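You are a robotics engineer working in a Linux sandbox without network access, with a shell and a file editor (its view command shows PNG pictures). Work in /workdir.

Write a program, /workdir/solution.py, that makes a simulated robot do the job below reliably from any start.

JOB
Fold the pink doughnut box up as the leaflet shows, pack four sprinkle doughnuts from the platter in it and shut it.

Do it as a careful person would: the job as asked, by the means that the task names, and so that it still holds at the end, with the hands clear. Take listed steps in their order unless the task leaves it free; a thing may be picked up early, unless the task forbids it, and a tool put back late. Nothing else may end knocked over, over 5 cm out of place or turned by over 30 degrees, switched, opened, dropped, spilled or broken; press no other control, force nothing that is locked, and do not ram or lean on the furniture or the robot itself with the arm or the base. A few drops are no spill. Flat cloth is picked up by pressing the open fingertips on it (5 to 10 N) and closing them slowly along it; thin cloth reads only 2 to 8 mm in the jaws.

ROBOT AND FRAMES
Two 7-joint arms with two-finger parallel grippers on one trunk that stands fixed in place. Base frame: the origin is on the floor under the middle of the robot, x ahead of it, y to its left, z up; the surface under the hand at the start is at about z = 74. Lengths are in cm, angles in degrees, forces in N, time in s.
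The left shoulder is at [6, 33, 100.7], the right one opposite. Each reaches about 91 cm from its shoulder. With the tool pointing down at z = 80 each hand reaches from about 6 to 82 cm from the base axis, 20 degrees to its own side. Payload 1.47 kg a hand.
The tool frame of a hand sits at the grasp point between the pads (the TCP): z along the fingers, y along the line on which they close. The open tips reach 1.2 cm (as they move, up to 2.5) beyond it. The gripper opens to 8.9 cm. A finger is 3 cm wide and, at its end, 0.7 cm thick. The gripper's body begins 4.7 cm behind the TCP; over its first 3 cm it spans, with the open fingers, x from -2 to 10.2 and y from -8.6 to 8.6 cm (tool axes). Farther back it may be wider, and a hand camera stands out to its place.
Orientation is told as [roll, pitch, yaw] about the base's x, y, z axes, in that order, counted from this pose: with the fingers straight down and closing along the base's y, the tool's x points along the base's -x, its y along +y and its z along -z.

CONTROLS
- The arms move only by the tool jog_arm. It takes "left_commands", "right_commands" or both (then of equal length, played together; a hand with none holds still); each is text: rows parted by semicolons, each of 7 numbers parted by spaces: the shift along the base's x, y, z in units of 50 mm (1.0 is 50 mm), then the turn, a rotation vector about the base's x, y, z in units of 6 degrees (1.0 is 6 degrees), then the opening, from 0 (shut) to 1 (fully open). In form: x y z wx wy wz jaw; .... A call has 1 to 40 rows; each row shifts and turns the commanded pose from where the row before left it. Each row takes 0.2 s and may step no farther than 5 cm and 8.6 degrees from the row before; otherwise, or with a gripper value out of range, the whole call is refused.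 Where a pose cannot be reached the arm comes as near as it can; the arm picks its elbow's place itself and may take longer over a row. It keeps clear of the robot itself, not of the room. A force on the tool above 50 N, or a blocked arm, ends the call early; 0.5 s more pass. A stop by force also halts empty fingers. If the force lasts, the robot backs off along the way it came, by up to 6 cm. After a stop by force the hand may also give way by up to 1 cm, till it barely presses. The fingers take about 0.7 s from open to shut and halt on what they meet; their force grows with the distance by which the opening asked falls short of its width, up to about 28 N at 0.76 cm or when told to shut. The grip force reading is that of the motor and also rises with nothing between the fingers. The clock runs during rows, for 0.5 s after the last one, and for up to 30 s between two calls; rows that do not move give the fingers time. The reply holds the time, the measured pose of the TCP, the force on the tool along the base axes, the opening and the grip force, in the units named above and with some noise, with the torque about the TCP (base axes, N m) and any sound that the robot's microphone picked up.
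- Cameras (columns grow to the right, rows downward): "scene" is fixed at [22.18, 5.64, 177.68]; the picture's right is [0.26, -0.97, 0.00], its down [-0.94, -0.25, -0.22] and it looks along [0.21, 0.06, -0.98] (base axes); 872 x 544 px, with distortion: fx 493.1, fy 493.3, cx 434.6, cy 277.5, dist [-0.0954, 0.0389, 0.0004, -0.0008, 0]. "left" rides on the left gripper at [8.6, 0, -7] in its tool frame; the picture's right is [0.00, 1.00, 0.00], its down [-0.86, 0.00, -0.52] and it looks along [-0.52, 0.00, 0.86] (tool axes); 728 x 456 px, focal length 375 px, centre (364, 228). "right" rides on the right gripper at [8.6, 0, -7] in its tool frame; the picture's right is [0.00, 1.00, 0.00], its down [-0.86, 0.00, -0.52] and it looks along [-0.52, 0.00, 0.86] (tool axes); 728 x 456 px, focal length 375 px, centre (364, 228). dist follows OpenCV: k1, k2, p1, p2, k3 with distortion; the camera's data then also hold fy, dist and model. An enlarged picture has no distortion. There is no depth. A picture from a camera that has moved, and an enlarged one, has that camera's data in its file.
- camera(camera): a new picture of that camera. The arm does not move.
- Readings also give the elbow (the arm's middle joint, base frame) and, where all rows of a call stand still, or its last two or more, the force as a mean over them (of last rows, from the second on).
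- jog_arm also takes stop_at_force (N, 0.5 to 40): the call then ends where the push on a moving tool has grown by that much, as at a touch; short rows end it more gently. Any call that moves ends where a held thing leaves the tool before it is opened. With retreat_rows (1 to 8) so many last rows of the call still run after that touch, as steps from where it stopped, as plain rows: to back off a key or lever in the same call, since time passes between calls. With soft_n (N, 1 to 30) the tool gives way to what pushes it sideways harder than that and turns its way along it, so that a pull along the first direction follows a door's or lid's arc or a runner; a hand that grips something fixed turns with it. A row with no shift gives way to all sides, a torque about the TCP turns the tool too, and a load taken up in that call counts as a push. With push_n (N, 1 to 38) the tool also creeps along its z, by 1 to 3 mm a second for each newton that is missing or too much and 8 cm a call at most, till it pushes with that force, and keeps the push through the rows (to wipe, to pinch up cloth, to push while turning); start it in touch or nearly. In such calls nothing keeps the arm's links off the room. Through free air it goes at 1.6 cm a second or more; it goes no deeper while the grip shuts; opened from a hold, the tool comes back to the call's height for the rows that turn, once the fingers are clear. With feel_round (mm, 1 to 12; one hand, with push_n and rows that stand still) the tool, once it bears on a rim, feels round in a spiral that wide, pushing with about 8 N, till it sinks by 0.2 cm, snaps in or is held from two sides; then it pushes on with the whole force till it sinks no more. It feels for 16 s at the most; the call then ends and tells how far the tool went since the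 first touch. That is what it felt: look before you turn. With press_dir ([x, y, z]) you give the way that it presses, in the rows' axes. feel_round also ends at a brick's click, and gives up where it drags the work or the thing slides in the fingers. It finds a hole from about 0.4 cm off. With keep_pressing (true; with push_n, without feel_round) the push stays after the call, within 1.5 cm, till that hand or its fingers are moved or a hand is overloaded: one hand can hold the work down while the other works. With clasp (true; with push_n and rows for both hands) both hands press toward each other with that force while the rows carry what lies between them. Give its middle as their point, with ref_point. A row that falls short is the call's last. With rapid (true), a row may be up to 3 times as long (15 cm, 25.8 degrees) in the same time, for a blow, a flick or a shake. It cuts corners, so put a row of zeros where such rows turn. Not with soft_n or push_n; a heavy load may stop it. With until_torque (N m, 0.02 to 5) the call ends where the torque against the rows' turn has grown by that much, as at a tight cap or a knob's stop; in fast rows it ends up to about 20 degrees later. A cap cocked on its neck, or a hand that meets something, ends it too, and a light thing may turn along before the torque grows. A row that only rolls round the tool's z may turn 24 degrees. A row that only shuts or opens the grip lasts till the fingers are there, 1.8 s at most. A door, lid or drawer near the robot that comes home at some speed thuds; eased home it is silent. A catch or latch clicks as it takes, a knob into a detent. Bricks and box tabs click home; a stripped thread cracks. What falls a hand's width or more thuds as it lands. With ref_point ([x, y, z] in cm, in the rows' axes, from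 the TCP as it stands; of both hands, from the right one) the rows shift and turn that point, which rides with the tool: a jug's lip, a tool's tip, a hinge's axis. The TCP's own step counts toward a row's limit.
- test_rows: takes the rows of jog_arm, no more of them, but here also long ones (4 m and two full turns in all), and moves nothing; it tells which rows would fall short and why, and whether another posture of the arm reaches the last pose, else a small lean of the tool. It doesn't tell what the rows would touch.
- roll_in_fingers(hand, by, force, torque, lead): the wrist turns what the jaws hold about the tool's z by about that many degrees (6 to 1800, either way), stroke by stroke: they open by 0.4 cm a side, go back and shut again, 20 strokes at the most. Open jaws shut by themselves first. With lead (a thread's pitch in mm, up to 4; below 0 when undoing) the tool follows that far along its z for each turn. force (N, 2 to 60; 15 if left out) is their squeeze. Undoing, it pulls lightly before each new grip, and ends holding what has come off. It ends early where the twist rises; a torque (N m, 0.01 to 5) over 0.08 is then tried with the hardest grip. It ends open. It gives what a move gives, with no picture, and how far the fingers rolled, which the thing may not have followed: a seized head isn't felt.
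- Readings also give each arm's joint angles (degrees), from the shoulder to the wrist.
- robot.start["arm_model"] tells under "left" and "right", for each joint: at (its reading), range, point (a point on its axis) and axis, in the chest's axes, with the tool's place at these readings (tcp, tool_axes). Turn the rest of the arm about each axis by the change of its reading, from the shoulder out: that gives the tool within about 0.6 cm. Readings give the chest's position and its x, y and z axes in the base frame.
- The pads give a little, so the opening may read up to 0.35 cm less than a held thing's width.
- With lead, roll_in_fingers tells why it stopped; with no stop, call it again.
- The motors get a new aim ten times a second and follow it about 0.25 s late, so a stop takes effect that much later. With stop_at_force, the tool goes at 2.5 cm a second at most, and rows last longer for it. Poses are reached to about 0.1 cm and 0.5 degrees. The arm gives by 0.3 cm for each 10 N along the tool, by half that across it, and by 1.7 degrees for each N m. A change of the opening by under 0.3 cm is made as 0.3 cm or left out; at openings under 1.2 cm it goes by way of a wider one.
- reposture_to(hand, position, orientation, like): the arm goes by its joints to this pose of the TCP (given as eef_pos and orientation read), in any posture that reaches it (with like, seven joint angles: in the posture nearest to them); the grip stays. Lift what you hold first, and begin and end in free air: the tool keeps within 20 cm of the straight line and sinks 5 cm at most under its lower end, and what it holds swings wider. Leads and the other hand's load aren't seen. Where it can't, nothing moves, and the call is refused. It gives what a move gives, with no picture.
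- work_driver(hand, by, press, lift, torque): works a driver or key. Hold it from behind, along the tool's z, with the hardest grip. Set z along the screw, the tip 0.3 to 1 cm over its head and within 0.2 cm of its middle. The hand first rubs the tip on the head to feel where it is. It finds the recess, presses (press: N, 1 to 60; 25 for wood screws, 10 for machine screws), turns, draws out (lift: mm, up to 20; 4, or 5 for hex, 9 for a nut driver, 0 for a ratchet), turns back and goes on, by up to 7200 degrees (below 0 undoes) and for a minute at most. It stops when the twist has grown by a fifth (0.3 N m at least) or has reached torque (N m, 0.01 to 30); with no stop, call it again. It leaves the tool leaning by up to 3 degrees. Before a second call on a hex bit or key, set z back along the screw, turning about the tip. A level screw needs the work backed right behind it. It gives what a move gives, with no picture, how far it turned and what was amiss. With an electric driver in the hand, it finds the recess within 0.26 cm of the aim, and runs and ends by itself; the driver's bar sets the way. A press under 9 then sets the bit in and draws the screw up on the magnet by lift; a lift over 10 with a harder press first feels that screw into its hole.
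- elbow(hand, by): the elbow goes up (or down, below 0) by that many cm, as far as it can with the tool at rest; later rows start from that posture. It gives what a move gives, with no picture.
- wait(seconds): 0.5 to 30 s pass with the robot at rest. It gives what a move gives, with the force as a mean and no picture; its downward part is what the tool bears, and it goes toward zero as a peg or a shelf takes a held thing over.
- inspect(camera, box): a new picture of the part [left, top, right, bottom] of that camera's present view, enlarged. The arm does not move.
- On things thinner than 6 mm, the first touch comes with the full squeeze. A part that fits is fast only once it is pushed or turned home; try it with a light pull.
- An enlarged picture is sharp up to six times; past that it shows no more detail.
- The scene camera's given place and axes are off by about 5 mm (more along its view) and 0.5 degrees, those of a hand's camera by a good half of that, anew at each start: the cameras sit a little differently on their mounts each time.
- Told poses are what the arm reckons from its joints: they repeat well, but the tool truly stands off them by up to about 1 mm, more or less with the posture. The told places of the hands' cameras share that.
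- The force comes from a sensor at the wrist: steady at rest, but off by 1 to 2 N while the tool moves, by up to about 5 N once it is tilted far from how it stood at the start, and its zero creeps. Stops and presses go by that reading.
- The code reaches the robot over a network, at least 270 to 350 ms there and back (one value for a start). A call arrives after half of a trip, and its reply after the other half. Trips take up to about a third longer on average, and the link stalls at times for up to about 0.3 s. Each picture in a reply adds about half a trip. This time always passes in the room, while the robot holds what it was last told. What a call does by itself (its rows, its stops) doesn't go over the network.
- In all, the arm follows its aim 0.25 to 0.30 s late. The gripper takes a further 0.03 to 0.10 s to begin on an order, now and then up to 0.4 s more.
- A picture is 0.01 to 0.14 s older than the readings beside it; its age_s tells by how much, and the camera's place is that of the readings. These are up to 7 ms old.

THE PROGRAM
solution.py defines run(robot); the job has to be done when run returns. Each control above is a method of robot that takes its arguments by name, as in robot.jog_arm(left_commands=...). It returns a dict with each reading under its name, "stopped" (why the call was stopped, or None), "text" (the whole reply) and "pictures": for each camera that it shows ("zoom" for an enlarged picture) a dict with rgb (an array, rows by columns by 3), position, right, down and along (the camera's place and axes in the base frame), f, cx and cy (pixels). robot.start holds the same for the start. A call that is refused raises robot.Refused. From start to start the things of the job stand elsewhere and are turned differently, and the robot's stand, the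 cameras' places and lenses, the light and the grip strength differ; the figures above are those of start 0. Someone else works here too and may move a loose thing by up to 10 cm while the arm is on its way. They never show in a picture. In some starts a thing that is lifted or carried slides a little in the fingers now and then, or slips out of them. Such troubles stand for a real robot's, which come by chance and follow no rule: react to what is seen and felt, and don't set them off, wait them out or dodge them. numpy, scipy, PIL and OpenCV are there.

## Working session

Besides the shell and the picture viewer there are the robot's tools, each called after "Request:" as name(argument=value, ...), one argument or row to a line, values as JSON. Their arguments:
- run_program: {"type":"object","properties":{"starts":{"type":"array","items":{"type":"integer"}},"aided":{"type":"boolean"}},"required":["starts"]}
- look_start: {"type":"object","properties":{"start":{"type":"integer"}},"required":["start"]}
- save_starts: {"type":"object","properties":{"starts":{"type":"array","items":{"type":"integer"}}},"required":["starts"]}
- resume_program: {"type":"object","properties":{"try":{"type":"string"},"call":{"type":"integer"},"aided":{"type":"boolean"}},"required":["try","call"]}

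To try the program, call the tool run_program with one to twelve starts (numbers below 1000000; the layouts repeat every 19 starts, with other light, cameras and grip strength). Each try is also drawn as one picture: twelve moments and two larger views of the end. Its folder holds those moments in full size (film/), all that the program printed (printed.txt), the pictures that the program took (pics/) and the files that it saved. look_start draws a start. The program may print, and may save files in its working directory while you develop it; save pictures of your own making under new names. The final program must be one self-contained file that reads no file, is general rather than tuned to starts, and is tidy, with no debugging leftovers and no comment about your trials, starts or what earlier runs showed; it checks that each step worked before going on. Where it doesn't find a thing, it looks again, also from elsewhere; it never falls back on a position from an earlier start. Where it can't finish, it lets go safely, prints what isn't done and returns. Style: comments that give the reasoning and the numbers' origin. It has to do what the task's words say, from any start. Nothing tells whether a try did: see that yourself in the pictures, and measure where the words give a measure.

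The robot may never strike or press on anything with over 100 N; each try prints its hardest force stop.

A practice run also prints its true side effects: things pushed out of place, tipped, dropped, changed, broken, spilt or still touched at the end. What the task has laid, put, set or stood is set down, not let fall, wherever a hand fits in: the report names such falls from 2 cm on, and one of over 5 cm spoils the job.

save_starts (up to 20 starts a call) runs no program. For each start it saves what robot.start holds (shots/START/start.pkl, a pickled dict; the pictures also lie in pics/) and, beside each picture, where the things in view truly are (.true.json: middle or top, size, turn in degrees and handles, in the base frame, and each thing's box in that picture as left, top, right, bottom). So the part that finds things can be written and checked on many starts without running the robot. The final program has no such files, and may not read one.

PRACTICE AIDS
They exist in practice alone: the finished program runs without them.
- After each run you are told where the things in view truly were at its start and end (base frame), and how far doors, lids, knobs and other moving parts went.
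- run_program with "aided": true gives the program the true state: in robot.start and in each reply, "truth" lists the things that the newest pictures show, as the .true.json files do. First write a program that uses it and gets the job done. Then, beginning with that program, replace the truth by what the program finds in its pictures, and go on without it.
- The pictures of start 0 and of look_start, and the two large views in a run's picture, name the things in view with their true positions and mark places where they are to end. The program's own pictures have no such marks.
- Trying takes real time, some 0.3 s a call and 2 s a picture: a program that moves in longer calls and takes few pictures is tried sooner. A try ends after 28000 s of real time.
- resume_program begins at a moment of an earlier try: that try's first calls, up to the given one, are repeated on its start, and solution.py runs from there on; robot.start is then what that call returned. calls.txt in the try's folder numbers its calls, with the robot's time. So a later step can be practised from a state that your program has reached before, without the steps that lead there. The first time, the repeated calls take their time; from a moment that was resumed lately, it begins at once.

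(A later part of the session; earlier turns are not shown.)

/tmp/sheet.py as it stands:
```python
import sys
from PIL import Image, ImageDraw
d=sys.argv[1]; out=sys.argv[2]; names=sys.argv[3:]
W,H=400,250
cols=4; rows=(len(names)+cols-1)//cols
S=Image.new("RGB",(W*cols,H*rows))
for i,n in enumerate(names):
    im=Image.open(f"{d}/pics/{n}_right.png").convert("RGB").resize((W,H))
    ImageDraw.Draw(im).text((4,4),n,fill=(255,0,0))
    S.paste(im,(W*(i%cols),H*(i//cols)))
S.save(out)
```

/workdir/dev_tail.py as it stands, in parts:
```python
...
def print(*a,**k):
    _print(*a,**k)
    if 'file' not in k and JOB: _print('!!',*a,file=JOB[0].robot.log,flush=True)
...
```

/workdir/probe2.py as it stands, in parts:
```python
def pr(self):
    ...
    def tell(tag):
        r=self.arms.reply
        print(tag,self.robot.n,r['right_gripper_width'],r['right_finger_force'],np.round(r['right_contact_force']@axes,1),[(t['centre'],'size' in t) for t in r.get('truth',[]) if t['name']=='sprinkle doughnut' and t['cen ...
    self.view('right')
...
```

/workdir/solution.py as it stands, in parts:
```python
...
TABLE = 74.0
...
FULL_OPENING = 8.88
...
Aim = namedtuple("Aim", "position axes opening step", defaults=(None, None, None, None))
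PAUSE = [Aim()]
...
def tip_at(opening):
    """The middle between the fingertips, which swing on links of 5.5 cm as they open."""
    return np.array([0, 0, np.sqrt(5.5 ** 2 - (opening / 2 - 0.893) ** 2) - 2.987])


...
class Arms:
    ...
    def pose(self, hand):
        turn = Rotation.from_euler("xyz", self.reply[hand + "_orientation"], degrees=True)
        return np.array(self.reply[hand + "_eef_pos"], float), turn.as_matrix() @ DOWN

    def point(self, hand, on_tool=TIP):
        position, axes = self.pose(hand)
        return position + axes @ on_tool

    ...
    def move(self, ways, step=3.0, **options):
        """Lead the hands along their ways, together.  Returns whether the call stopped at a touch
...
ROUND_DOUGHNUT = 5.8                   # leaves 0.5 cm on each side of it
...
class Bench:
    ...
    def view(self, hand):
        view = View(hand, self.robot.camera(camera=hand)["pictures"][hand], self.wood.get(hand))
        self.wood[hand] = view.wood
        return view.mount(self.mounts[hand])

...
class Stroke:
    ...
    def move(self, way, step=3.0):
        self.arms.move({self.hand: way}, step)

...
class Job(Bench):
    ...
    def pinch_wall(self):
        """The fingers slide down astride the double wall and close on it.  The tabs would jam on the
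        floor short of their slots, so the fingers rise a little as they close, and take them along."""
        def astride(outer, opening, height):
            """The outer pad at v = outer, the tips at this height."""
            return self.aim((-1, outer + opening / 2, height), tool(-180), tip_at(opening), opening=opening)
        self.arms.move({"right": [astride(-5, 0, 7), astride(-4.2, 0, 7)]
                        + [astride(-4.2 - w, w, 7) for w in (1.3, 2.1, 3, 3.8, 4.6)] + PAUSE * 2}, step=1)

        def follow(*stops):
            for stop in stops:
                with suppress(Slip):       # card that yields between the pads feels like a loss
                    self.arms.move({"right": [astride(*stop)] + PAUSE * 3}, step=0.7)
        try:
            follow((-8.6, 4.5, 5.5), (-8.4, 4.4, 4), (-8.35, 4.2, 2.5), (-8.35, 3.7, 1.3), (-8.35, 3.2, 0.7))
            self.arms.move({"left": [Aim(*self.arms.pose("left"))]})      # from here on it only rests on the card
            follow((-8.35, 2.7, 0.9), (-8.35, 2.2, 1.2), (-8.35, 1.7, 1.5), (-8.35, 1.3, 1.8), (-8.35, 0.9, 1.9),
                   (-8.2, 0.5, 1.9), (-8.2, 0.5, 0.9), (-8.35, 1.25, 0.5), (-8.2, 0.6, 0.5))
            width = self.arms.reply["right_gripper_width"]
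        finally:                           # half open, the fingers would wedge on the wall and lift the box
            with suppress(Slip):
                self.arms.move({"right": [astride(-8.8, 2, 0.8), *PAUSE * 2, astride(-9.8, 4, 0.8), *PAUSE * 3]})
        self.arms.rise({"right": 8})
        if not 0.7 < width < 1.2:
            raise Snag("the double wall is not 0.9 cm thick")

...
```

Request:
run_program(
  starts=[126,127,128,129,130,131,132,133,134,135,136,137],
)

```text
start 126: the program ran to its end; ended at 1011 s after 399 calls; force stops 0; side effects: none; picture: runs/090_start126/film.png
truly, at the start (base frame, cm): pink doughnut box middle [56.4, 23.8, 74.1], turned 64.0 degrees; sprinkle doughnut middle [53.1, -14.9, 75.7], turned 176.0 degrees; pink doughnut box inside top [56.3, 23.9, 74.3], turned 64.0 degrees; sprinkle doughnut middle [45.2, -14.4, 75.7], turned -114.0 degrees; sprinkle doughnut middle [44.8, -22.1, 75.7], turned 26.0 degrees; sprinkle doughnut middle [52.5, -22.7, 75.7], turned -44.0 degrees; platter middle [48.9, -18.5, 74.9], turned 176.0 degrees; pink doughnut box left back ear middle [42.4, 19.2, 74.1], turned to 0.0 degrees (shut 90.0, open 0.0); pink doughnut box left lid wing middle [33.3, 24.7, 74.1], turned to 0.0 degrees (shut 90.0, open 0.0); pink doughnut box back wall middle [46.8, 28.4, 74.1], turned to -0.0 degrees (shut 90.0, open 0.0); pink doughnut box lid middle [37.6, 32.8, 74.1], turned to -0.0 degrees (shut 90.0, open 0.0); pink doughnut box left side middle [52.0, 14.6, 74.1], turned to -0.0 degrees (shut 90.0, open 0.0); pink doughnut box right back ear middle [51.2, 37.6, 74.1], turned to 0.0 degrees (shut 90.0, open 0.0); pink doughnut box lid flap middle [28.8, 37.0, 74.1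], turned to -0.0 degrees (shut 90.0, open 0.0); pink doughnut box right lid wing middle [41.2, 41.2, 74.1], turned to 0.0 degrees (shut 90.0, open 0.0); pink doughnut box right side middle [60.8, 33.0, 74.1], turned to -0.0 degrees (shut 90.0, open 0.0)
truly, at the end (base frame, cm): pink doughnut box middle [46.3, 15.0, 74.2], turned 0.0 degrees; platter middle [48.9, -18.5, 74.9], turned 176.0 degrees
truly, parts that move: pink doughnut box left back ear turns from 90 (shut) to 0 (open) degrees: 0 at the start, -78.3 to 90.1 on the way, 90.1 at the end; pink doughnut box left lid wing turns from 90 (shut) to 0 (open) degrees: 0 at the start, 0 to 172 on the way, 92 at the end; pink doughnut box back wall turns from 90 (shut) to 0 (open) degrees: -0 at the start, -0.7 to 90.5 on the way, 90.5 at the end; pink doughnut box lid turns from 90 (shut) to 0 (open) degrees: -0 at the start, -0.2 to 92 on the way, 91.7 at the end; pink doughnut box left side turns from 90 (shut) to 0 (open) degrees: -0 at the start, -0 to 161 on the way, 90 at the end; pink doughnut box right back ear turns from 90 (shut) to 0 (open) degrees: 0 at the start, -78.9 to 90.1 on the way, 90.1 at the end; pink doughnut box lid flap turns from 90 (shut) to 0 (open) degrees: -0 at the start, -0 to 126.5 on the way, 87.9 at the end; pink doughnut box right lid wing turns from 90 (shut) to 0 (open) degrees: 0 at the start, 0 to 172 on the way, 91.4 at the end
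The box is folded, packed and shut.

start 127: the program ran to its end; ended at 965 s after 384 calls; force stops 0; side effects: none; picture: runs/090_start127/film.png
truly, at the start (base frame, cm): pink doughnut box middle [35.8, 18.6, 74.1], turned -32.0 degrees; sprinkle doughnut middle [48.9, -12.0, 75.7], turned -146.0 degrees; pink doughnut box inside top [35.9, 18.7, 74.3], turned -32.0 degrees; sprinkle doughnut middle [41.5, -20.1, 75.7], turned 4.0 degrees; sprinkle doughnut middle [41.1, -12.4, 75.7], turned 144.0 degrees; sprinkle doughnut middle [49.4, -19.7, 75.7], turned 74.0 degrees; platter middle [45.2, -16.0, 74.9], turned 4.0 degrees; pink doughnut box right front ear middle [38.8, 4.1, 74.1], turned to -0.0 degrees (shut 90.0, open 0.0); pink doughnut box right side middle [44.5, 13.2, 74.1], turned to -0.0 degrees (shut 90.0, open 0.0); pink doughnut box front wall middle [30.1, 9.5, 74.1], turned to -0.0 degrees (shut 90.0, open 0.0); pink doughnut box wall top middle [28.6, 7.0, 74.1], turned to -0.0 degrees (shut 90.0, open 0.0); pink doughnut box inner wall middle [27.1, 4.6, 74.1], turned to 0.0 degrees (shut 90.0, open 0.0); pink doughnut box left front ear middle [21.4, 14.9, 74.1], turned to -0.0 degrees (shut 90.0, open 0.0); pink doughnut box right back ear middle [50.1, 22.3, 74.1], turned to 0.0 degrees (shut 90.0, open 0.0); pink doughnut box left side middle [27.1, 24.0, 74.1], turned to -0.0 degrees (shut 90.0, open 0.0); pink doughnut box back wall middle [41.5, 27.7, 74.1], turned to -0.0 degrees (shut 90.0, open 0.0)
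truly, at the end (base frame, cm): pink doughnut box middle [43.3, 16.4, 74.2], turned 0.0 degrees; platter middle [45.2, -16.0, 74.9], turned 4.0 degrees
truly, parts that move: pink doughnut box right front ear turns from 90 (shut) to 0 (open) degrees: -0 at the start, -78.9 to 90.7 on the way, 89.6 at the end; pink doughnut box right side turns from 90 (shut) to 0 (open) degrees: -0 at the start, -0 to 161.6 on the way, 90 at the end; pink doughnut box front wall turns from 90 (shut) to 0 (open) degrees: -0 at the start, -0.1 to 90.5 on the way, 89.4 at the end; pink doughnut box wall top turns from 90 (shut) to 0 (open) degrees: -0 at the start, -0 to 98 on the way, 91.6 at the end; pink doughnut box inner wall turns from 90 (shut) to 0 (open) degrees: 0 at the start, 0 to 108.9 on the way, 87.6 at the end; pink doughnut box left front ear turns from 90 (shut) to 0 (open) degrees: -0 at the start, -78.8 to 90.5 on the way, 89.6 at the end; pink doughnut box right back ear turns from 90 (shut) to 0 (open) degrees: 0 at the start, -78.9 to 90 on the way, 89.6 at the end; pink doughnut box left side turns from 90 (shut) to 0 (open) degrees: -0 at the start, -0 to 161.2 on the way, 89.9 at the end
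The box is folded, packed and shut.

start 128: the program ran to its end; ended at 997 s after 384 calls; force stops 0; side effects: none; picture: runs/090_start128/film.png
truly, at the start (base frame, cm): pink doughnut box middle [34.1, 10.2, 74.1], turned -22.0 degrees; sprinkle doughnut middle [39.5, -14.7, 75.7], turned -84.0 degrees; pink doughnut box inside top [34.2, 10.4, 74.3], turned -22.0 degrees; sprinkle doughnut middle [49.9, -18.3, 75.7], turned -14.0 degrees; sprinkle doughnut middle [46.6, -11.3, 75.7], turned -154.0 degrees; sprinkle doughnut middle [42.9, -21.6, 75.7], turned 56.0 degrees; platter middle [44.7, -16.5, 74.9], turned -154.0 degrees; pink doughnut box right back ear middle [47.5, 16.3, 74.1], turned to 0.0 degrees (shut 90.0, open 0.0); pink doughnut box back wall middle [38.1, 20.2, 74.1], turned to -0.0 degrees (shut 90.0, open 0.0); pink doughnut box right side middle [43.6, 6.4, 74.1], turned to -0.0 degrees (shut 90.0, open 0.0); pink doughnut box right lid wing middle [50.5, 26.5, 74.1], turned to 0.0 degrees (shut 90.0, open 0.0); pink doughnut box lid middle [41.9, 29.6, 74.1], turned to 0.0 degrees (shut 90.0, open 0.0); pink doughnut box left back ear middle [28.6, 23.9, 74.1], turned to 0.0 degrees (shut 90.0, open 0.0); pink doughnut box right front ear middle [39.5, -3.6, 74.1], turned to -0.0 degrees (shut 90.0, open 0.0); pink doughnut box left side middle [24.6, 14.0, 74.1], turned to -0.0 degrees (shut 90.0, open 0.0); leaflet middle [71.7, 22.0, 87.3], turned -94.0 degrees
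truly, at the end (base frame, cm): platter middle [44.7, -16.5, 74.9], turned -154.0 degrees
truly, parts that move: pink doughnut box right back ear turns from 90 (shut) to 0 (open) degrees: 0 at the start, -78.9 to 90.3 on the way, 90.3 at the end; pink doughnut box back wall turns from 90 (shut) to 0 (open) degrees: -0 at the start, -0.1 to 90.5 on the way, 90.5 at the end; pink doughnut box right side turns from 90 (shut) to 0 (open) degrees: -0 at the start, -0 to 161.7 on the way, 90 at the end; pink doughnut box right lid wing turns from 90 (shut) to 0 (open) degrees: 0 at the start, 0 to 172 on the way, 91.6 at the end; pink doughnut box lid turns from 90 (shut) to 0 (open) degrees: 0 at the start, -0.6 to 92 on the way, 92 at the end; pink doughnut box left back ear turns from 90 (shut) to 0 (open) degrees: 0 at the start, -78 to 90.5 on the way, 90.5 at the end; pink doughnut box right front ear turns from 90 (shut) to 0 (open) degrees: -0 at the start, -78.9 to 90.4 on the way, 89.6 at the end; pink doughnut box left side turns from 90 (shut) to 0 (open) degrees: -0 at the start, -0 to 160.9 on the way, 89.9 at the end
The box is folded, packed and shut.

start 129: the program ran to its end; ended at 1155 s after 445 calls; force stops 0; side effects: none; picture: runs/090_start129/film.png
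truly, at the start (base frame, cm): pink doughnut box middle [50.9, 18.0, 74.1], turned 40.0 degrees; sprinkle doughnut middle [55.9, -10.7, 75.7], turned 78.0 degrees; pink doughnut box inside top [50.8, 18.2, 74.3], turned 40.0 degrees; sprinkle doughnut middle [59.5, -17.6, 75.7], turned 148.0 degrees; sprinkle doughnut middle [49.0, -14.3, 75.7], turned -62.0 degrees; sprinkle doughnut middle [52.7, -21.3, 75.7], turned 8.0 degrees; pink doughnut box left side middle [43.0, 11.5, 74.1], turned to 0.0 degrees (shut 90.0, open 0.0); platter middle [54.3, -16.0, 74.9], turned -62.0 degrees; pink doughnut box left front ear middle [49.8, 3.3, 74.1], turned to -0.0 degrees (shut 90.0, open 0.0); pink doughnut box left back ear middle [36.2, 19.8, 74.1], turned to 0.0 degrees (shut 90.0, open 0.0); pink doughnut box front wall middle [57.7, 9.8, 74.1], turned to -0.0 degrees (shut 90.0, open 0.0); pink doughnut box back wall middle [44.0, 26.3, 74.1], turned to -0.0 degrees (shut 90.0, open 0.0); pink doughnut box wall top middle [59.5, 7.5, 74.1], turned to -0.0 degrees (shut 90.0, open 0.0); pink doughnut box inner wall middle [61.3, 5.3, 74.1], turned to -0.0 degrees (shut 90.0, open 0.0); pink doughnut box right side middle [58.7, 24.5, 74.1], turned to -0.0 degrees (shut 90.0, open 0.0); pink doughnut box right front ear middle [65.6, 16.2, 74.1], turned to -0.0 degrees (shut 90.0, open 0.0)
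truly, at the end (base frame, cm): pink doughnut box middle [50.7, 11.1, 74.2], turned -6.0 degrees; platter middle [54.3, -16.0, 74.9], turned -62.0 degrees
truly, parts that move: pink doughnut box left side turns from 90 (shut) to 0 (open) degrees: 0 at the start, 0 to 161 on the way, 89.9 at the end; pink doughnut box left front ear turns from 90 (shut) to 0 (open) degrees: -0 at the start, -78.1 to 90.2 on the way, 89.6 at the end; pink doughnut box left back ear turns from 90 (shut) to 0 (open) degrees: 0 at the start, -78 to 90.1 on the way, 90.1 at the end; pink doughnut box front wall turns from 90 (shut) to 0 (open) degrees: -0 at the start, -0.6 to 90.5 on the way, 89.4 at the end; pink doughnut box back wall turns from 90 (shut) to 0 (open) degrees: -0 at the start, -0.5 to 90.5 on the way, 90.5 at the end; pink doughnut box wall top turns from 90 (shut) to 0 (open) degrees: -0 at the start, -0 to 97.9 on the way, 89.6 at the end; pink doughnut box inner wall turns from 90 (shut) to 0 (open) degrees: -0 at the start, -0 to 109.3 on the way, 89.6 at the end; pink doughnut box right side turns from 90 (shut) to 0 (open) degrees: -0 at the start, -0 to 161.6 on the way, 89.9 at the end
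The box is folded, packed and shut.

start 130: the program ran to its end; ended at 978 s after 384 calls; force stops 0; side effects: none; picture: runs/090_start130/film.png
truly, at the start (base frame, cm): pink doughnut box middle [45.8, 17.9, 74.1], turned -15.0 degrees; sprinkle doughnut middle [54.8, -23.4, 75.7], turned 60.0 degrees; pink doughnut box inside top [45.8, 18.0, 74.3], turned -15.0 degrees; sprinkle doughnut middle [52.1, -12.7, 75.7], turned -90.0 degrees; sprinkle doughnut middle [48.1, -19.4, 75.7], turned -160.0 degrees; sprinkle doughnut middle [58.8, -16.6, 75.7], turned 130.0 degrees; pink doughnut box right side middle [55.7, 15.3, 74.1], turned to -0.0 degrees (shut 90.0, open 0.0); leaflet middle [72.3, 21.2, 87.3], turned -97.0 degrees; pink doughnut box right back ear middle [58.4, 25.6, 74.1], turned to 0.0 degrees (shut 90.0, open 0.0); pink doughnut box back wall middle [48.5, 28.2, 74.1], turned to -0.0 degrees (shut 90.0, open 0.0); pink doughnut box front wall middle [43.0, 7.5, 74.1], turned to -0.0 degrees (shut 90.0, open 0.0); pink doughnut box right front ear middle [52.9, 4.9, 74.1], turned to -0.0 degrees (shut 90.0, open 0.0); pink doughnut box wall top middle [42.3, 4.7, 74.1], turned to -0.0 degrees (shut 90.0, open 0.0); pink doughnut box left side middle [35.9, 20.5, 74.1], turned to -0.0 degrees (shut 90.0, open 0.0); pink doughnut box inner wall middle [41.6, 2.0, 74.1], turned to 0.0 degrees (shut 90.0, open 0.0); pink doughnut box left back ear middle [38.6, 30.8, 74.1], turned to 0.0 degrees (shut 90.0, open 0.0)
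truly, at the end (base frame, cm): platter middle [53.4, -18.0, 74.9], turned 60.0 degrees
truly, parts that move: pink doughnut box right side turns from 90 (shut) to 0 (open) degrees: -0 at the start, -0 to 161.3 on the way, 90 at the end; pink doughnut box right back ear turns from 90 (shut) to 0 (open) degrees: 0 at the start, -78.9 to 90.1 on the way, 90.1 at the end; pink doughnut box back wall turns from 90 (shut) to 0 (open) degrees: -0 at the start, -0.1 to 90.5 on the way, 90.5 at the end; pink doughnut box front wall turns from 90 (shut) to 0 (open) degrees: -0 at the start, -0 to 90.5 on the way, 89.4 at the end; pink doughnut box right front ear turns from 90 (shut) to 0 (open) degrees: -0 at the start, -78.9 to 90.3 on the way, 89.6 at the end; pink doughnut box wall top turns from 90 (shut) to 0 (open) degrees: -0 at the start, -0 to 98.3 on the way, 91.6 at the end; pink doughnut box left side turns from 90 (shut) to 0 (open) degrees: -0 at the start, -0 to 161.2 on the way, 90 at the end; pink doughnut box inner wall turns from 90 (shut) to 0 (open) degrees: 0 at the start, 0 to 108.7 on the way, 87.6 at the end
The box is folded, packed and shut.

start 131: the program ran to its end; ended at 969 s after 387 calls; force stops 0; side effects: none; picture: runs/090_start131/film.png
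truly, at the start (base frame, cm): pink doughnut box middle [37.2, 24.2, 74.1], turned -8.0 degrees; sprinkle doughnut middle [42.6, -8.1, 75.7], turned 112.0 degrees; pink doughnut box inside top [37.2, 24.4, 74.3], turned -8.0 degrees; sprinkle doughnut middle [49.4, -11.9, 75.7], turned -178.0 degrees; sprinkle doughnut middle [38.8, -14.8, 75.7], turned -28.0 degrees; sprinkle doughnut middle [45.7, -18.6, 75.7], turned 42.0 degrees; platter middle [44.1, -13.3, 74.9], turned -28.0 degrees; pink doughnut box front wall middle [35.7, 13.6, 74.1], turned to -0.0 degrees (shut 90.0, open 0.0); pink doughnut box wall top middle [35.3, 10.7, 74.1], turned to -0.0 degrees (shut 90.0, open 0.0); pink doughnut box inner wall middle [34.9, 7.9, 74.1], turned to 0.0 degrees (shut 90.0, open 0.0); pink doughnut box right front ear middle [45.8, 12.1, 74.1], turned to -0.0 degrees (shut 90.0, open 0.0); pink doughnut box left front ear middle [25.6, 15.0, 74.1], turned to -0.0 degrees (shut 90.0, open 0.0); pink doughnut box right side middle [47.3, 22.8, 74.1], turned to -0.0 degrees (shut 90.0, open 0.0); pink doughnut box left side middle [27.1, 25.6, 74.1], turned to -0.0 degrees (shut 90.0, open 0.0); pink doughnut box back wall middle [38.7, 34.8, 74.1], turned to -0.0 degrees (shut 90.0, open 0.0); pink doughnut box right back ear middle [48.8, 33.3, 74.1], turned to 0.0 degrees (shut 90.0, open 0.0)
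truly, at the end (base frame, cm): platter middle [44.1, -13.3, 74.9], turned -28.0 degrees
truly, parts that move: pink doughnut box front wall turns from 90 (shut) to 0 (open) degrees: -0 at the start, -1.3 to 90.5 on the way, 89.4 at the end; pink doughnut box wall top turns from 90 (shut) to 0 (open) degrees: -0 at the start, -0 to 97.9 on the way, 89.1 at the end; pink doughnut box inner wall turns from 90 (shut) to 0 (open) degrees: 0 at the start, 0 to 109.3 on the way, 90.1 at the end; pink doughnut box right front ear turns from 90 (shut) to 0 (open) degrees: -0 at the start, -78.9 to 90.1 on the way, 89.6 at the end; pink doughnut box left front ear turns from 90 (shut) to 0 (open) degrees: -0 at the start, -78.9 to 90.1 on the way, 89.6 at the end; pink doughnut box right side turns from 90 (shut) to 0 (open) degrees: -0 at the start, -0 to 161.6 on the way, 90 at the end; pink doughnut box left side turns from 90 (shut) to 0 (open) degrees: -0 at the start, -0 to 161.4 on the way, 89.9 at the end; pink doughnut box back wall turns from 90 (shut) to 0 (open) degrees: -0 at the start, -0.2 to 90.5 on the way, 87.5 at the end
The box is folded, packed and shut.

start 132: the program ran to its end; ended at 1008 s after 384 calls; force stops 0; side effects: none; picture: runs/090_start132/film.png
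truly, at the start (base frame, cm): pink doughnut box middle [37.9, 15.6, 74.1], turned 8.0 degrees; sprinkle doughnut middle [55.8, -22.0, 75.7], turned 123.0 degrees; pink doughnut box inside top [37.8, 15.7, 74.3], turned 8.0 degrees; sprinkle doughnut middle [51.6, -15.4, 75.7], turned -167.0 degrees; sprinkle doughnut middle [45.1, -19.6, 75.7], turned -27.0 degrees; sprinkle doughnut middle [49.3, -26.1, 75.7], turned -97.0 degrees; pink doughnut box right front ear middle [49.5, 6.3, 74.1], turned to -0.0 degrees (shut 90.0, open 0.0); pink doughnut box front wall middle [39.4, 4.9, 74.1], turned to -0.0 degrees (shut 90.0, open 0.0); pink doughnut box right side middle [48.0, 17.0, 74.1], turned to -0.0 degrees (shut 90.0, open 0.0); pink doughnut box wall top middle [39.8, 2.1, 74.1], turned to -0.0 degrees (shut 90.0, open 0.0); pink doughnut box inner wall middle [40.2, -0.8, 74.1], turned to -0.0 degrees (shut 90.0, open 0.0); platter middle [50.4, -20.8, 74.9], turned 123.0 degrees; pink doughnut box left front ear middle [29.3, 3.5, 74.1], turned to -0.0 degrees (shut 90.0, open 0.0); pink doughnut box left side middle [27.8, 14.1, 74.1], turned to -0.0 degrees (shut 90.0, open 0.0); pink doughnut box right back ear middle [46.5, 27.5, 74.1], turned to 0.0 degrees (shut 90.0, open 0.0); pink doughnut box back wall middle [36.4, 26.2, 74.1], turned to -0.0 degrees (shut 90.0, open 0.0)
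truly, at the end (base frame, cm): platter middle [50.4, -20.8, 74.9], turned 123.0 degrees
truly, parts that move: pink doughnut box right front ear turns from 90 (shut) to 0 (open) degrees: -0 at the start, -78.9 to 90.1 on the way, 89.6 at the end; pink doughnut box front wall turns from 90 (shut) to 0 (open) degrees: -0 at the start, -0 to 90.5 on the way, 89.4 at the end; pink doughnut box right side turns from 90 (shut) to 0 (open) degrees: -0 at the start, -0 to 161.7 on the way, 89.9 at the end; pink doughnut box wall top turns from 90 (shut) to 0 (open) degrees: -0 at the start, -0 to 97.7 on the way, 90.8 at the end; pink doughnut box inner wall turns from 90 (shut) to 0 (open) degrees: -0 at the start, -0 to 109.2 on the way, 88.4 at the end; pink doughnut box left front ear turns from 90 (shut) to 0 (open) degrees: -0 at the start, -78.9 to 90.1 on the way, 89.6 at the end; pink doughnut box left side turns from 90 (shut) to 0 (open) degrees: -0 at the start, -0 to 161.2 on the way, 90 at the end; pink doughnut box right back ear turns from 90 (shut) to 0 (open) degrees: 0 at the start, -78.9 to 90.1 on the way, 90.1 at the end
The box is folded, packed and shut.

start 133: the program ran to its end; ended at 1129 s after 430 calls; force stops 0; side effects: none; picture: runs/090_start133/film.png
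truly, at the start (base frame, cm): pink doughnut box middle [50.6, 16.0, 74.1], turned 2.0 degrees; sprinkle doughnut middle [38.3, -13.2, 75.7], turned -12.0 degrees; pink doughnut box inside top [50.6, 16.2, 74.3], turned 2.0 degrees; sprinkle doughnut middle [49.2, -12.8, 75.7], turned 138.0 degrees; sprinkle doughnut middle [43.4, -7.5, 75.7], turned -152.0 degrees; sprinkle doughnut middle [43.9, -18.5, 75.7], turned -82.0 degrees; pink doughnut box back wall middle [50.2, 26.7, 74.1], turned to -0.0 degrees (shut 90.0, open 0.0); pink doughnut box left back ear middle [40.0, 26.3, 74.1], turned to 0.0 degrees (shut 90.0, open 0.0); pink doughnut box left side middle [40.4, 15.6, 74.1], turned to -0.0 degrees (shut 90.0, open 0.0); pink doughnut box right back ear middle [60.4, 27.1, 74.1], turned to 0.0 degrees (shut 90.0, open 0.0); pink doughnut box right side middle [60.8, 16.4, 74.1], turned to -0.0 degrees (shut 90.0, open 0.0); platter middle [43.7, -13.0, 74.9], turned 138.0 degrees; pink doughnut box lid middle [49.8, 36.9, 74.1], turned to 0.0 degrees (shut 90.0, open 0.0); pink doughnut box front wall middle [51.1, 5.3, 74.1], turned to -0.0 degrees (shut 90.0, open 0.0); pink doughnut box left lid wing middle [40.6, 36.9, 74.1], turned to 0.0 degrees (shut 90.0, open 0.0); pink doughnut box left front ear middle [40.9, 4.8, 74.1], turned to -0.0 degrees (shut 90.0, open 0.0)
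truly, at the end (base frame, cm): platter middle [43.7, -13.0, 74.9], turned 138.0 degrees
truly, parts that move: pink doughnut box back wall turns from 90 (shut) to 0 (open) degrees: -0 at the start, -0.6 to 90.5 on the way, 90.5 at the end; pink doughnut box left back ear turns from 90 (shut) to 0 (open) degrees: 0 at the start, -78.2 to 90 on the way, 90 at the end; pink doughnut box left side turns from 90 (shut) to 0 (open) degrees: -0 at the start, -0 to 161 on the way, 90.1 at the end; pink doughnut box right back ear turns from 90 (shut) to 0 (open) degrees: 0 at the start, -78.9 to 90 on the way, 90 at the end; pink doughnut box right side turns from 90 (shut) to 0 (open) degrees: -0 at the start, -0 to 161.6 on the way, 90.5 at the end; pink doughnut box lid turns from 90 (shut) to 0 (open) degrees: 0 at the start, -0.5 to 92.6 on the way, 92.6 at the end; pink doughnut box front wall turns from 90 (shut) to 0 (open) degrees: -0 at the start, -0.4 to 90.5 on the way, 89.4 at the end; pink doughnut box left lid wing turns from 90 (shut) to 0 (open) degrees: 0 at the start, 0 to 172 on the way, 92.1 at the end
The box is folded, packed and shut.

start 134: the program ran to its end; ended at 1082 s after 412 calls; force stops 0; side effects: none; picture: runs/090_start134/film.png
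truly, at the start (base frame, cm): pink doughnut box middle [45.6, 20.7, 74.1], turned 28.0 degrees; sprinkle doughnut middle [56.5, -17.3, 75.7], turned 31.0 degrees; pink doughnut box inside top [45.5, 20.8, 74.3], turned 28.0 degrees; sprinkle doughnut middle [59.3, -6.7, 75.7], turned -119.0 degrees; sprinkle doughnut middle [63.3, -13.3, 75.7], turned 101.0 degrees; sprinkle doughnut middle [52.6, -10.6, 75.7], turned 171.0 degrees; pink doughnut box right side middle [54.6, 25.5, 74.1], turned to -0.0 degrees (shut 90.0, open 0.0); pink doughnut box back wall middle [40.5, 30.1, 74.1], turned to -0.0 degrees (shut 90.0, open 0.0); pink doughnut box right back ear middle [49.5, 34.9, 74.1], turned to 0.0 degrees (shut 90.0, open 0.0); pink doughnut box front wall middle [50.7, 11.2, 74.1], turned to -0.0 degrees (shut 90.0, open 0.0); pink doughnut box left side middle [36.6, 15.8, 74.1], turned to -0.0 degrees (shut 90.0, open 0.0); pink doughnut box right front ear middle [59.7, 16.1, 74.1], turned to -0.0 degrees (shut 90.0, open 0.0); pink doughnut box wall top middle [52.0, 8.7, 74.1], turned to -0.0 degrees (shut 90.0, open 0.0); platter middle [57.9, -12.0, 74.9], turned 31.0 degrees; pink doughnut box left back ear middle [31.5, 25.2, 74.1], turned to 0.0 degrees (shut 90.0, open 0.0); pink doughnut box left front ear middle [41.7, 6.4, 74.1], turned to -0.0 degrees (shut 90.0, open 0.0)
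truly, at the end (base frame, cm): platter middle [57.9, -12.0, 74.9], turned 31.0 degrees
truly, parts that move: pink doughnut box right side turns from 90 (shut) to 0 (open) degrees: -0 at the start, -0 to 161.6 on the way, 90 at the end; pink doughnut box back wall turns from 90 (shut) to 0 (open) degrees: -0 at the start, -1 to 90.5 on the way, 90.5 at the end; pink doughnut box right back ear turns from 90 (shut) to 0 (open) degrees: 0 at the start, -78.9 to 90.1 on the way, 90.1 at the end; pink doughnut box front wall turns from 90 (shut) to 0 (open) degrees: -0 at the start, -0 to 90.5 on the way, 89.4 at the end; pink doughnut box left side turns from 90 (shut) to 0 (open) degrees: -0 at the start, -0 to 161 on the way, 89.9 at the end; pink doughnut box right front ear turns from 90 (shut) to 0 (open) degrees: -0 at the start, -78.9 to 90.1 on the way, 89.6 at the end; pink doughnut box wall top turns from 90 (shut) to 0 (open) degrees: -0 at the start, -0 to 98 on the way, 89.1 at the end; pink doughnut box left back ear turns from 90 (shut) to 0 (open) degrees: 0 at the start, -78.2 to 90.1 on the way, 90.1 at the end
The box is folded, packed and shut.

start 135: the program ran to its end; ended at 964 s after 383 calls; force stops 0; side effects: none; picture: runs/090_start135/film.png
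truly, at the start (base frame, cm): pink doughnut box middle [36.8, 15.8, 74.1], turned -30.0 degrees; sprinkle doughnut middle [46.7, -21.6, 75.7], turned -104.0 degrees; pink doughnut box inside top [36.9, 16.0, 74.3], turned -30.0 degrees; sprinkle doughnut middle [52.3, -26.9, 75.7], turned 116.0 degrees; sprinkle doughnut middle [41.3, -27.1, 75.7], turned -174.0 degrees; sprinkle doughnut middle [46.7, -32.6, 75.7], turned 46.0 degrees; pink doughnut box right side middle [45.7, 10.7, 74.1], turned to -0.0 degrees (shut 90.0, open 0.0); pink doughnut box right back ear middle [51.0, 19.9, 74.1], turned to 0.0 degrees (shut 90.0, open 0.0); pink doughnut box back wall middle [42.3, 25.1, 74.1], turned to 0.0 degrees (shut 90.0, open 0.0); leaflet middle [69.1, 17.0, 87.3], turned -91.0 degrees; pink doughnut box right front ear middle [40.2, 1.4, 74.2], turned to -0.0 degrees (shut 90.0, open 0.0); pink doughnut box front wall middle [31.4, 6.6, 74.2], turned to -0.0 degrees (shut 90.0, open 0.0); platter middle [46.7, -27.0, 74.9], turned 46.0 degrees; pink doughnut box wall top middle [30.0, 4.1, 74.2], turned to -0.0 degrees (shut 90.0, open 0.0); pink doughnut box left side middle [28.0, 21.0, 74.1], turned to -0.0 degrees (shut 90.0, open 0.0); pink doughnut box right lid wing middle [55.5, 29.5, 74.2], turned to 0.0 degrees (shut 90.0, open 0.0)
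truly, at the end (base frame, cm): platter middle [46.7, -27.0, 74.9], turned 46.0 degrees
truly, parts that move: pink doughnut box right side turns from 90 (shut) to 0 (open) degrees: -0 at the start, -0 to 161.3 on the way, 89.8 at the end; pink doughnut box right back ear turns from 90 (shut) to 0 (open) degrees: 0 at the start, -78.9 to 90.1 on the way, 90.1 at the end; pink doughnut box back wall turns from 90 (shut) to 0 (open) degrees: 0 at the start, 0 to 90.5 on the way, 90.5 at the end; pink doughnut box right front ear turns from 90 (shut) to 0 (open) degrees: -0 at the start, -78.9 to 90.2 on the way, 89.6 at the end; pink doughnut box front wall turns from 90 (shut) to 0 (open) degrees: -0 at the start, -0.6 to 90.5 on the way, 89.4 at the end; pink doughnut box wall top turns from 90 (shut) to 0 (open) degrees: -0 at the start, -0 to 97.8 on the way, 88.2 at the end; pink doughnut box left side turns from 90 (shut) to 0 (open) degrees: -0 at the start, -0 to 161 on the way, 89.8 at the end; pink doughnut box right lid wing turns from 90 (shut) to 0 (open) degrees: 0 at the start, 0 to 172 on the way, 91.7 at the end
The box is folded, packed and shut.

start 136: the program ran to its end; ended at 1077 s after 409 calls; force stops 0; side effects: none; picture: runs/090_start136/film.png
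truly, at the start (base frame, cm): pink doughnut box middle [44.5, 15.9, 74.1], turned 9.0 degrees; sprinkle doughnut middle [40.2, -16.9, 75.7], turned -81.0 degrees; pink doughnut box inside top [44.5, 16.1, 74.3], turned 9.0 degrees; sprinkle doughnut middle [50.7, -20.0, 75.7], turned -11.0 degrees; sprinkle doughnut middle [43.9, -23.6, 75.7], turned 59.0 degrees; sprinkle doughnut middle [47.1, -13.1, 75.7], turned -151.0 degrees; platter middle [45.5, -18.4, 74.9], turned -151.0 degrees; pink doughnut box left side middle [34.5, 14.3, 74.1], turned to -0.0 degrees (shut 90.0, open 0.0); pink doughnut box front wall middle [46.2, 5.3, 74.1], turned to -0.0 degrees (shut 90.0, open 0.0); pink doughnut box right side middle [54.6, 17.5, 74.1], turned to -0.0 degrees (shut 90.0, open 0.0); pink doughnut box back wall middle [42.9, 26.5, 74.1], turned to -0.0 degrees (shut 90.0, open 0.0); pink doughnut box wall top middle [46.7, 2.5, 74.1], turned to -0.0 degrees (shut 90.0, open 0.0); pink doughnut box left front ear middle [36.1, 3.7, 74.1], turned to -0.0 degrees (shut 90.0, open 0.0); pink doughnut box left back ear middle [32.8, 24.9, 74.1], turned to 0.0 degrees (shut 90.0, open 0.0); pink doughnut box right front ear middle [56.3, 6.9, 74.1], turned to -0.0 degrees (shut 90.0, open 0.0); pink doughnut box inner wall middle [47.1, -0.3, 74.1], turned to 0.0 degrees (shut 90.0, open 0.0)
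truly, at the end (base frame, cm): pink doughnut box inside top [43.6, 13.9, 74.3], turned 0.0 degrees; platter middle [45.5, -18.4, 74.9], turned -151.0 degrees
truly, parts that move: pink doughnut box left side turns from 90 (shut) to 0 (open) degrees: -0 at the start, -0 to 161.1 on the way, 89.7 at the end; pink doughnut box front wall turns from 90 (shut) to 0 (open) degrees: -0 at the start, -0.1 to 90.5 on the way, 89.4 at the end; pink doughnut box right side turns from 90 (shut) to 0 (open) degrees: -0 at the start, -0 to 161.6 on the way, 90.4 at the end; pink doughnut box back wall turns from 90 (shut) to 0 (open) degrees: -0 at the start, -0.1 to 90.5 on the way, 90.5 at the end; pink doughnut box wall top turns from 90 (shut) to 0 (open) degrees: -0 at the start, -0 to 98.1 on the way, 88.6 at the end; pink doughnut box left front ear turns from 90 (shut) to 0 (open) degrees: -0 at the start, -78.6 to 90.3 on the way, 89.6 at the end; pink doughnut box left back ear turns from 90 (shut) to 0 (open) degrees: 0 at the start, -78.5 to 90.1 on the way, 90 at the end; pink doughnut box right front ear turns from 90 (shut) to 0 (open) degrees: -0 at the start, -78.9 to 90.4 on the way, 89.6 at the end
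The box is folded, packed and shut.

start 137: the program ran to its end; ended at 1051 s after 415 calls; force stops 0; side effects: none; picture: runs/090_start137/film.png
truly, at the start (base frame, cm): pink doughnut box middle [66.8, 22.6, 74.1], turned -8.0 degrees; sprinkle doughnut middle [64.6, -19.9, 75.7], turned 90.0 degrees; pink doughnut box inside top [66.8, 22.7, 74.3], turned -8.0 degrees; sprinkle doughnut middle [63.6, -30.9, 75.7], turned 20.0 degrees; sprinkle doughnut middle [69.5, -25.9, 75.7], turned 160.0 degrees; sprinkle doughnut middle [58.6, -24.8, 75.7], turned -50.0 degrees; platter middle [64.1, -25.3, 74.9], turned -50.0 degrees; pink doughnut box left front ear middle [55.2, 13.3, 74.1], turned to -0.0 degrees (shut 90.0, open 0.0); pink doughnut box left side middle [56.6, 24.0, 74.1], turned to -0.0 degrees (shut 90.0, open 0.0); pink doughnut box wall top middle [64.9, 9.1, 74.1], turned to -0.0 degrees (shut 90.0, open 0.0); pink doughnut box inner wall middle [64.5, 6.2, 74.1], turned to 0.0 degrees (shut 90.0, open 0.0); pink doughnut box front wall middle [65.3, 11.9, 74.1], turned to -0.0 degrees (shut 90.0, open 0.0); pink doughnut box left back ear middle [58.1, 34.5, 74.1], turned to 0.0 degrees (shut 90.0, open 0.0)
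truly, at the end (base frame, cm): pink doughnut box middle [51.8, 10.2, 74.2], turned -8.0 degrees; pink doughnut box inside top [51.8, 10.4, 74.3], turned -8.0 degrees; platter middle [64.1, -25.3, 74.9], turned -50.0 degrees
truly, parts that move: pink doughnut box left front ear turns from 90 (shut) to 0 (open) degrees: -0 at the start, -78.8 to 90.1 on the way, 89.6 at the end; pink doughnut box left side turns from 90 (shut) to 0 (open) degrees: -0 at the start, -0 to 161.2 on the way, 90.1 at the end; pink doughnut box wall top turns from 90 (shut) to 0 (open) degrees: -0 at the start, -0 to 97.3 on the way, 90.4 at the end; pink doughnut box inner wall turns from 90 (shut) to 0 (open) degrees: 0 at the start, 0 to 109.6 on the way, 88.8 at the end; pink doughnut box front wall turns from 90 (shut) to 0 (open) degrees: -0 at the start, -1.6 to 90.5 on the way, 89.4 at the end; pink doughnut box left back ear turns from 90 (shut) to 0 (open) degrees: 0 at the start, -78.7 to 90 on the way, 90 at the end; pink doughnut box back wall turns from 90 (shut) to 0 (open) degrees: -0 at the start, -0.8 to 90.5 on the way, 90.5 at the end; pink doughnut box left lid wing turns from 90 (shut) to 0 (open) degrees: 0 at the start, 0 to 172 on the way, 91.8 at the end
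The box is folded, packed and shut.
```

```bash
cd /workdir; cat > /tmp/endsheet.py <<'E'
import sys,glob,os
from PIL import Image, ImageDraw
run=sys.argv[1]
ds=sorted(glob.glob(f'runs/{run}_start*'),key=lambda d:int(d.split('start')[1]))
W,H=400,250
A=Image.new("RGB",(W*4,H*3)); B=Image.new("RGB",(W*4,H*3))
for i,d in enumerate(ds):
    r=sorted(glob.glob(d+'/pics/*_right.png'))
    for S,p in ((A,r[-4]),(B,r[-1])):
        im=Image.open(p).convert("RGB").resize((W,H)); ImageDraw.Draw(im).text((4,4),d[5:]+' '+os.path.basename(p),fill=(255,0,0)); S.paste(im,(W*(i%4),H*(i//4)))
A.save('/tmp/in.png'); B.save('/tmp/end.png')
E
python3 /tmp/endsheet.py 090; ls runs/090_start126/film | tr '\n' ' '
```

```text
00_0s.png 01_60s.png 02_90s.png 03_132s.png 04_170s.png 05_250s.png 06_318s.png 07_443s.png 08_549s.png 09_756s.png 10_885s.png 11_1011s.png 
```

View /tmp/in.png

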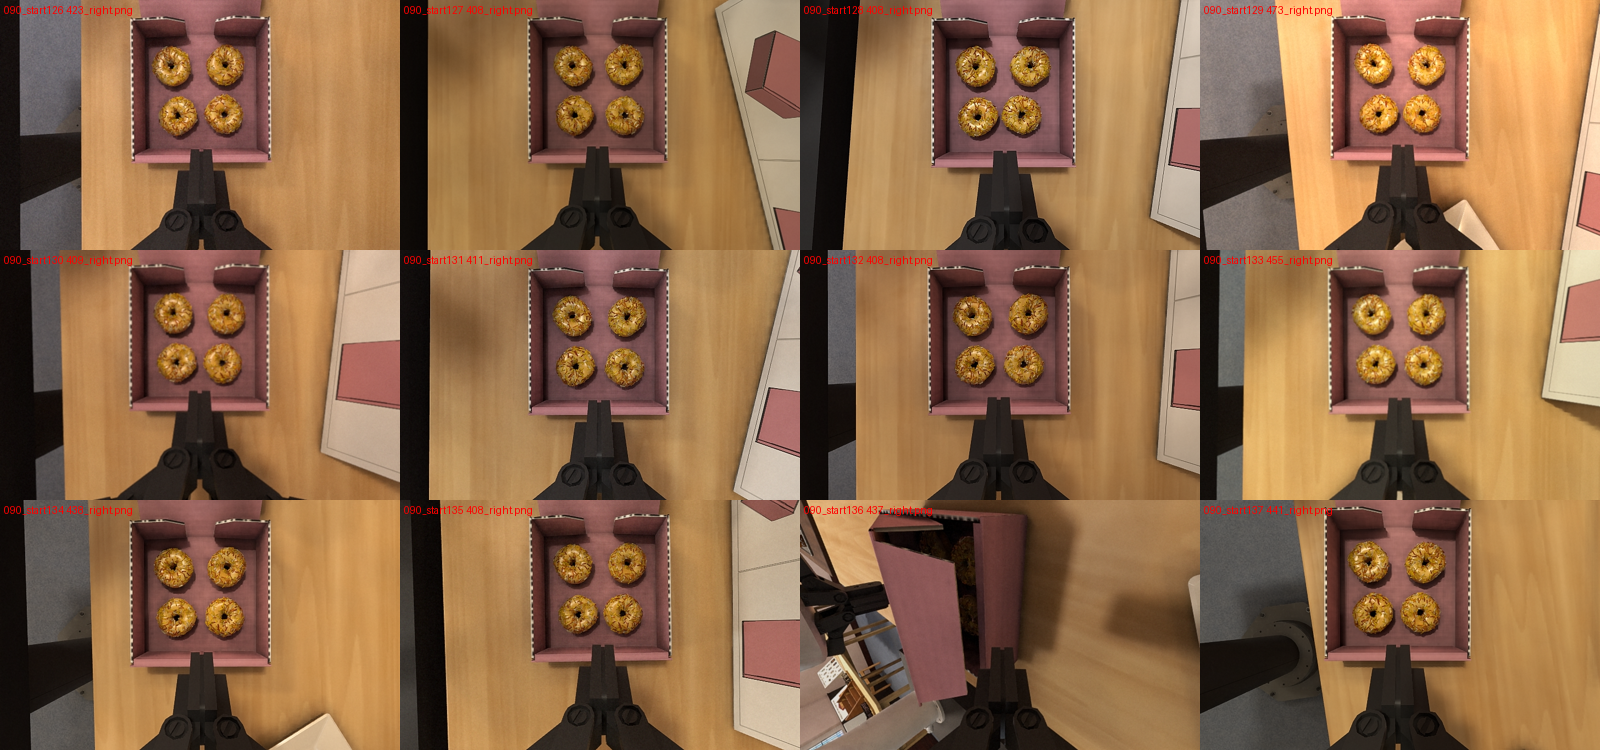

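View /tmp/end.png

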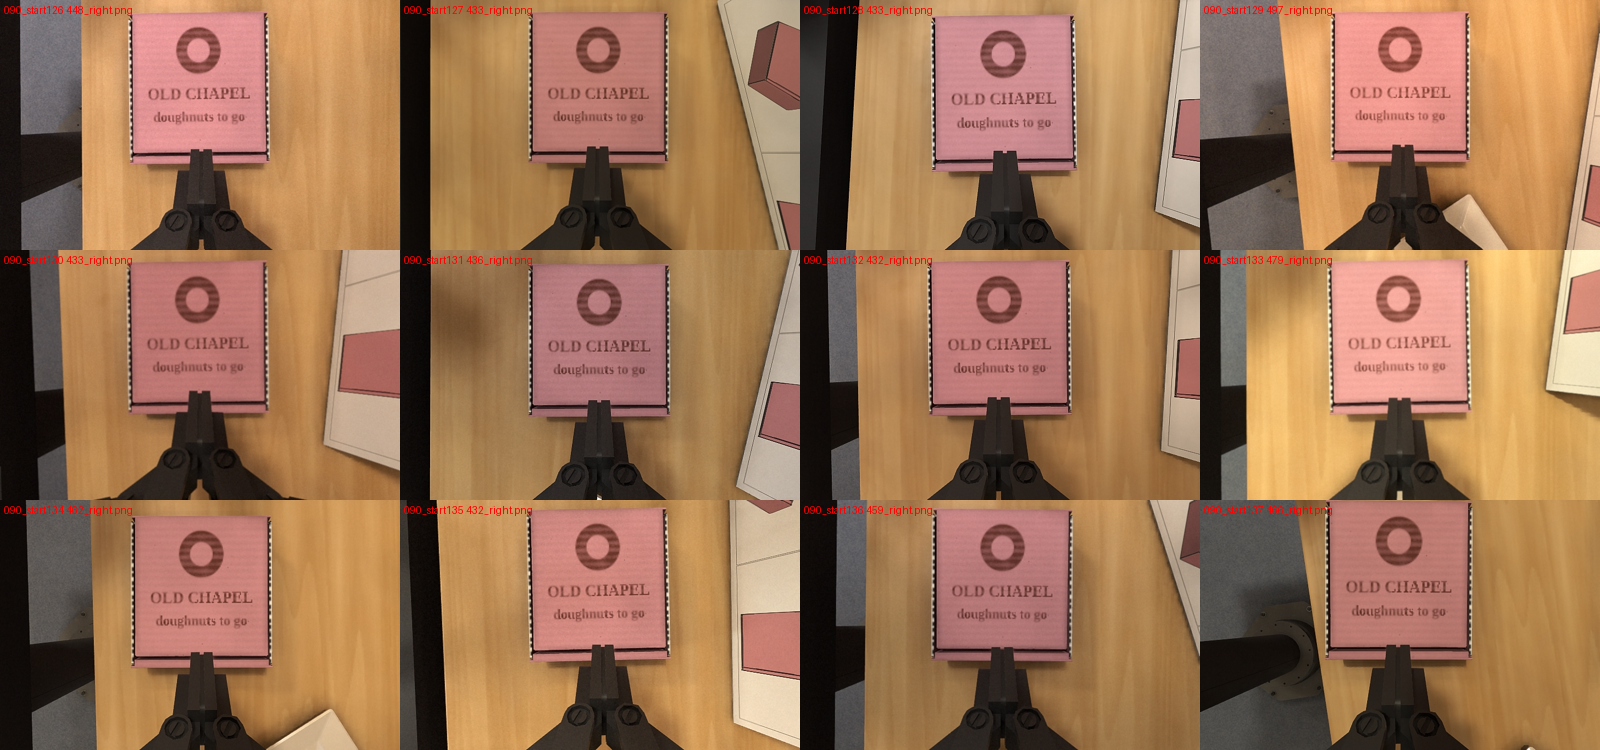

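```bash
cd /workdir; ls runs/090_start136/pics/*_right.png | tail -7 | xargs -n1 basename | tr '\n' ' '; python3 /tmp/sheet.py runs/090_start136 /tmp/s136.png $(ls runs/090_start136/pics/*_right.png | tail -7 | xargs -n1 basename | cut -c1-3); python3 - <<'E'
from PIL import Image
import glob
a=Image.open('/tmp/s136.png'); f=Image.open(sorted(glob.glob('/workdir/runs/090_start136/film/*.png'))[-1]).convert('RGB')
print(f.size); f=f.resize((400,250)); a.paste(f,(1200,250)); a.save('/tmp/s136.png')
E
```

```text
416_right.png 423_right.png 427_right.png 437_right.png 447_right.png 452_right.png 459_right.png (640, 400)
```

View /tmp/s136.png

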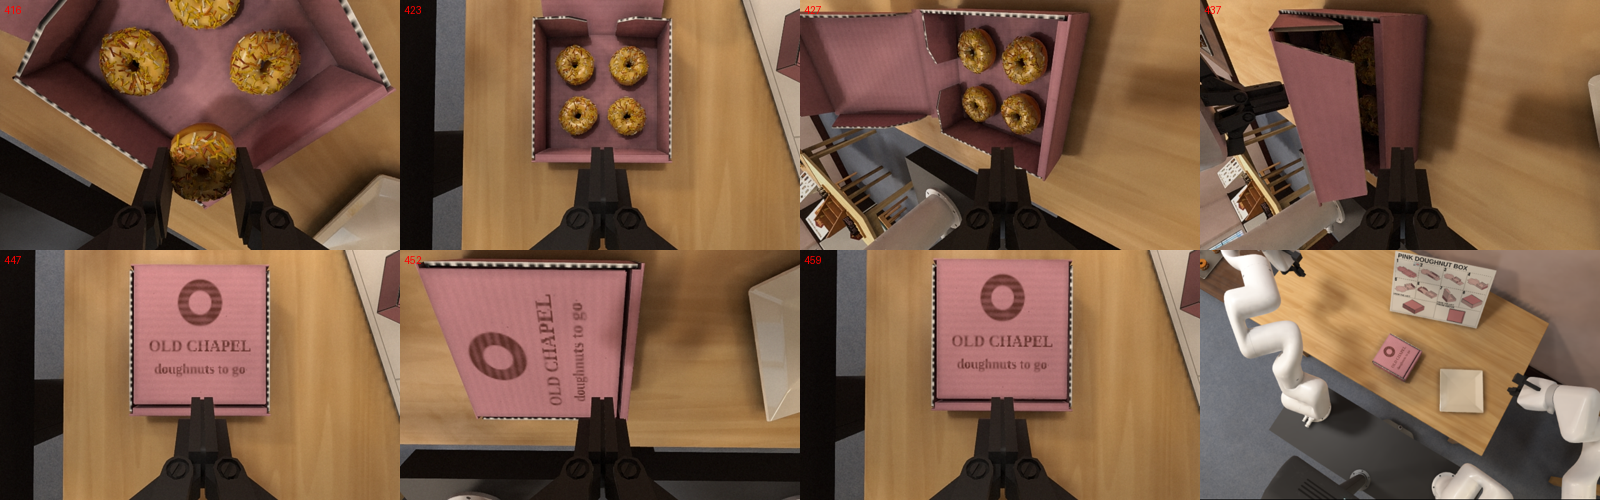

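```bash
cd /workdir; cat > hook_tail.py <<'E'


# ---- dev only
def run(robot):
    j = Job(robot); A = j.arms
    A.opening["right"] = ROUND_DOUGHNUT
    p0, ax = A.pose("right")
    def rep(tag, pic=True):
        r = A.reply
        print(tag, "tip", (A.point("right", tip_at(r["right_gripper_width"])) - (0, 0, TABLE)).round(1), "w", r["right_gripper_width"], "g", r["right_finger_force"], "F", r["right_contact_force"])
        if pic: j.view("right")
    def mv(way, step=1.0, **k):
        try: A.move({"right": way}, step=step, **k)
        except Snag as s: print("  snag", s)
    def at(dx=0, dy=0, dz=0, w=ROUND_DOUGHNUT):
        return Aim(p0 + ax @ (tip_at(ROUND_DOUGHNUT) - tip_at(w) + (dx, dy, -dz)), ax, w)
    exec(EXP)
E
cat > hk.sh <<'E'
#!/bin/bash
cd /workdir; cat prog/[a-f]_*.py > solution.py; python3 -c "import sys; print('\nEXP=%r'%sys.stdin.read())" >> solution.py; cat hook_tail.py >> solution.py
E
chmod +x hk.sh; ./hk.sh <<'E'
rep("start")
mv([at(w=5.2),at(w=4.6),at(w=3.9)]+PAUSE*3); rep("closed")
mv([at()]+PAUSE*4); rep("open")
mv([at(dz=3)]+PAUSE*2,0.7); rep("up3")
mv([at(dz=6)]+PAUSE*2); rep("up6")
mv([at(dz=13)]+PAUSE*2); rep("up13")
mv([at(dz=3)]+PAUSE*2); mv([at(dz=3,w=FULL_OPENING)]+PAUSE*8); rep("wide")
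mv([at(dz=13)]+PAUSE*2); rep("up13")
E
python3 -c "import solution"
```

```text
(no output)
```

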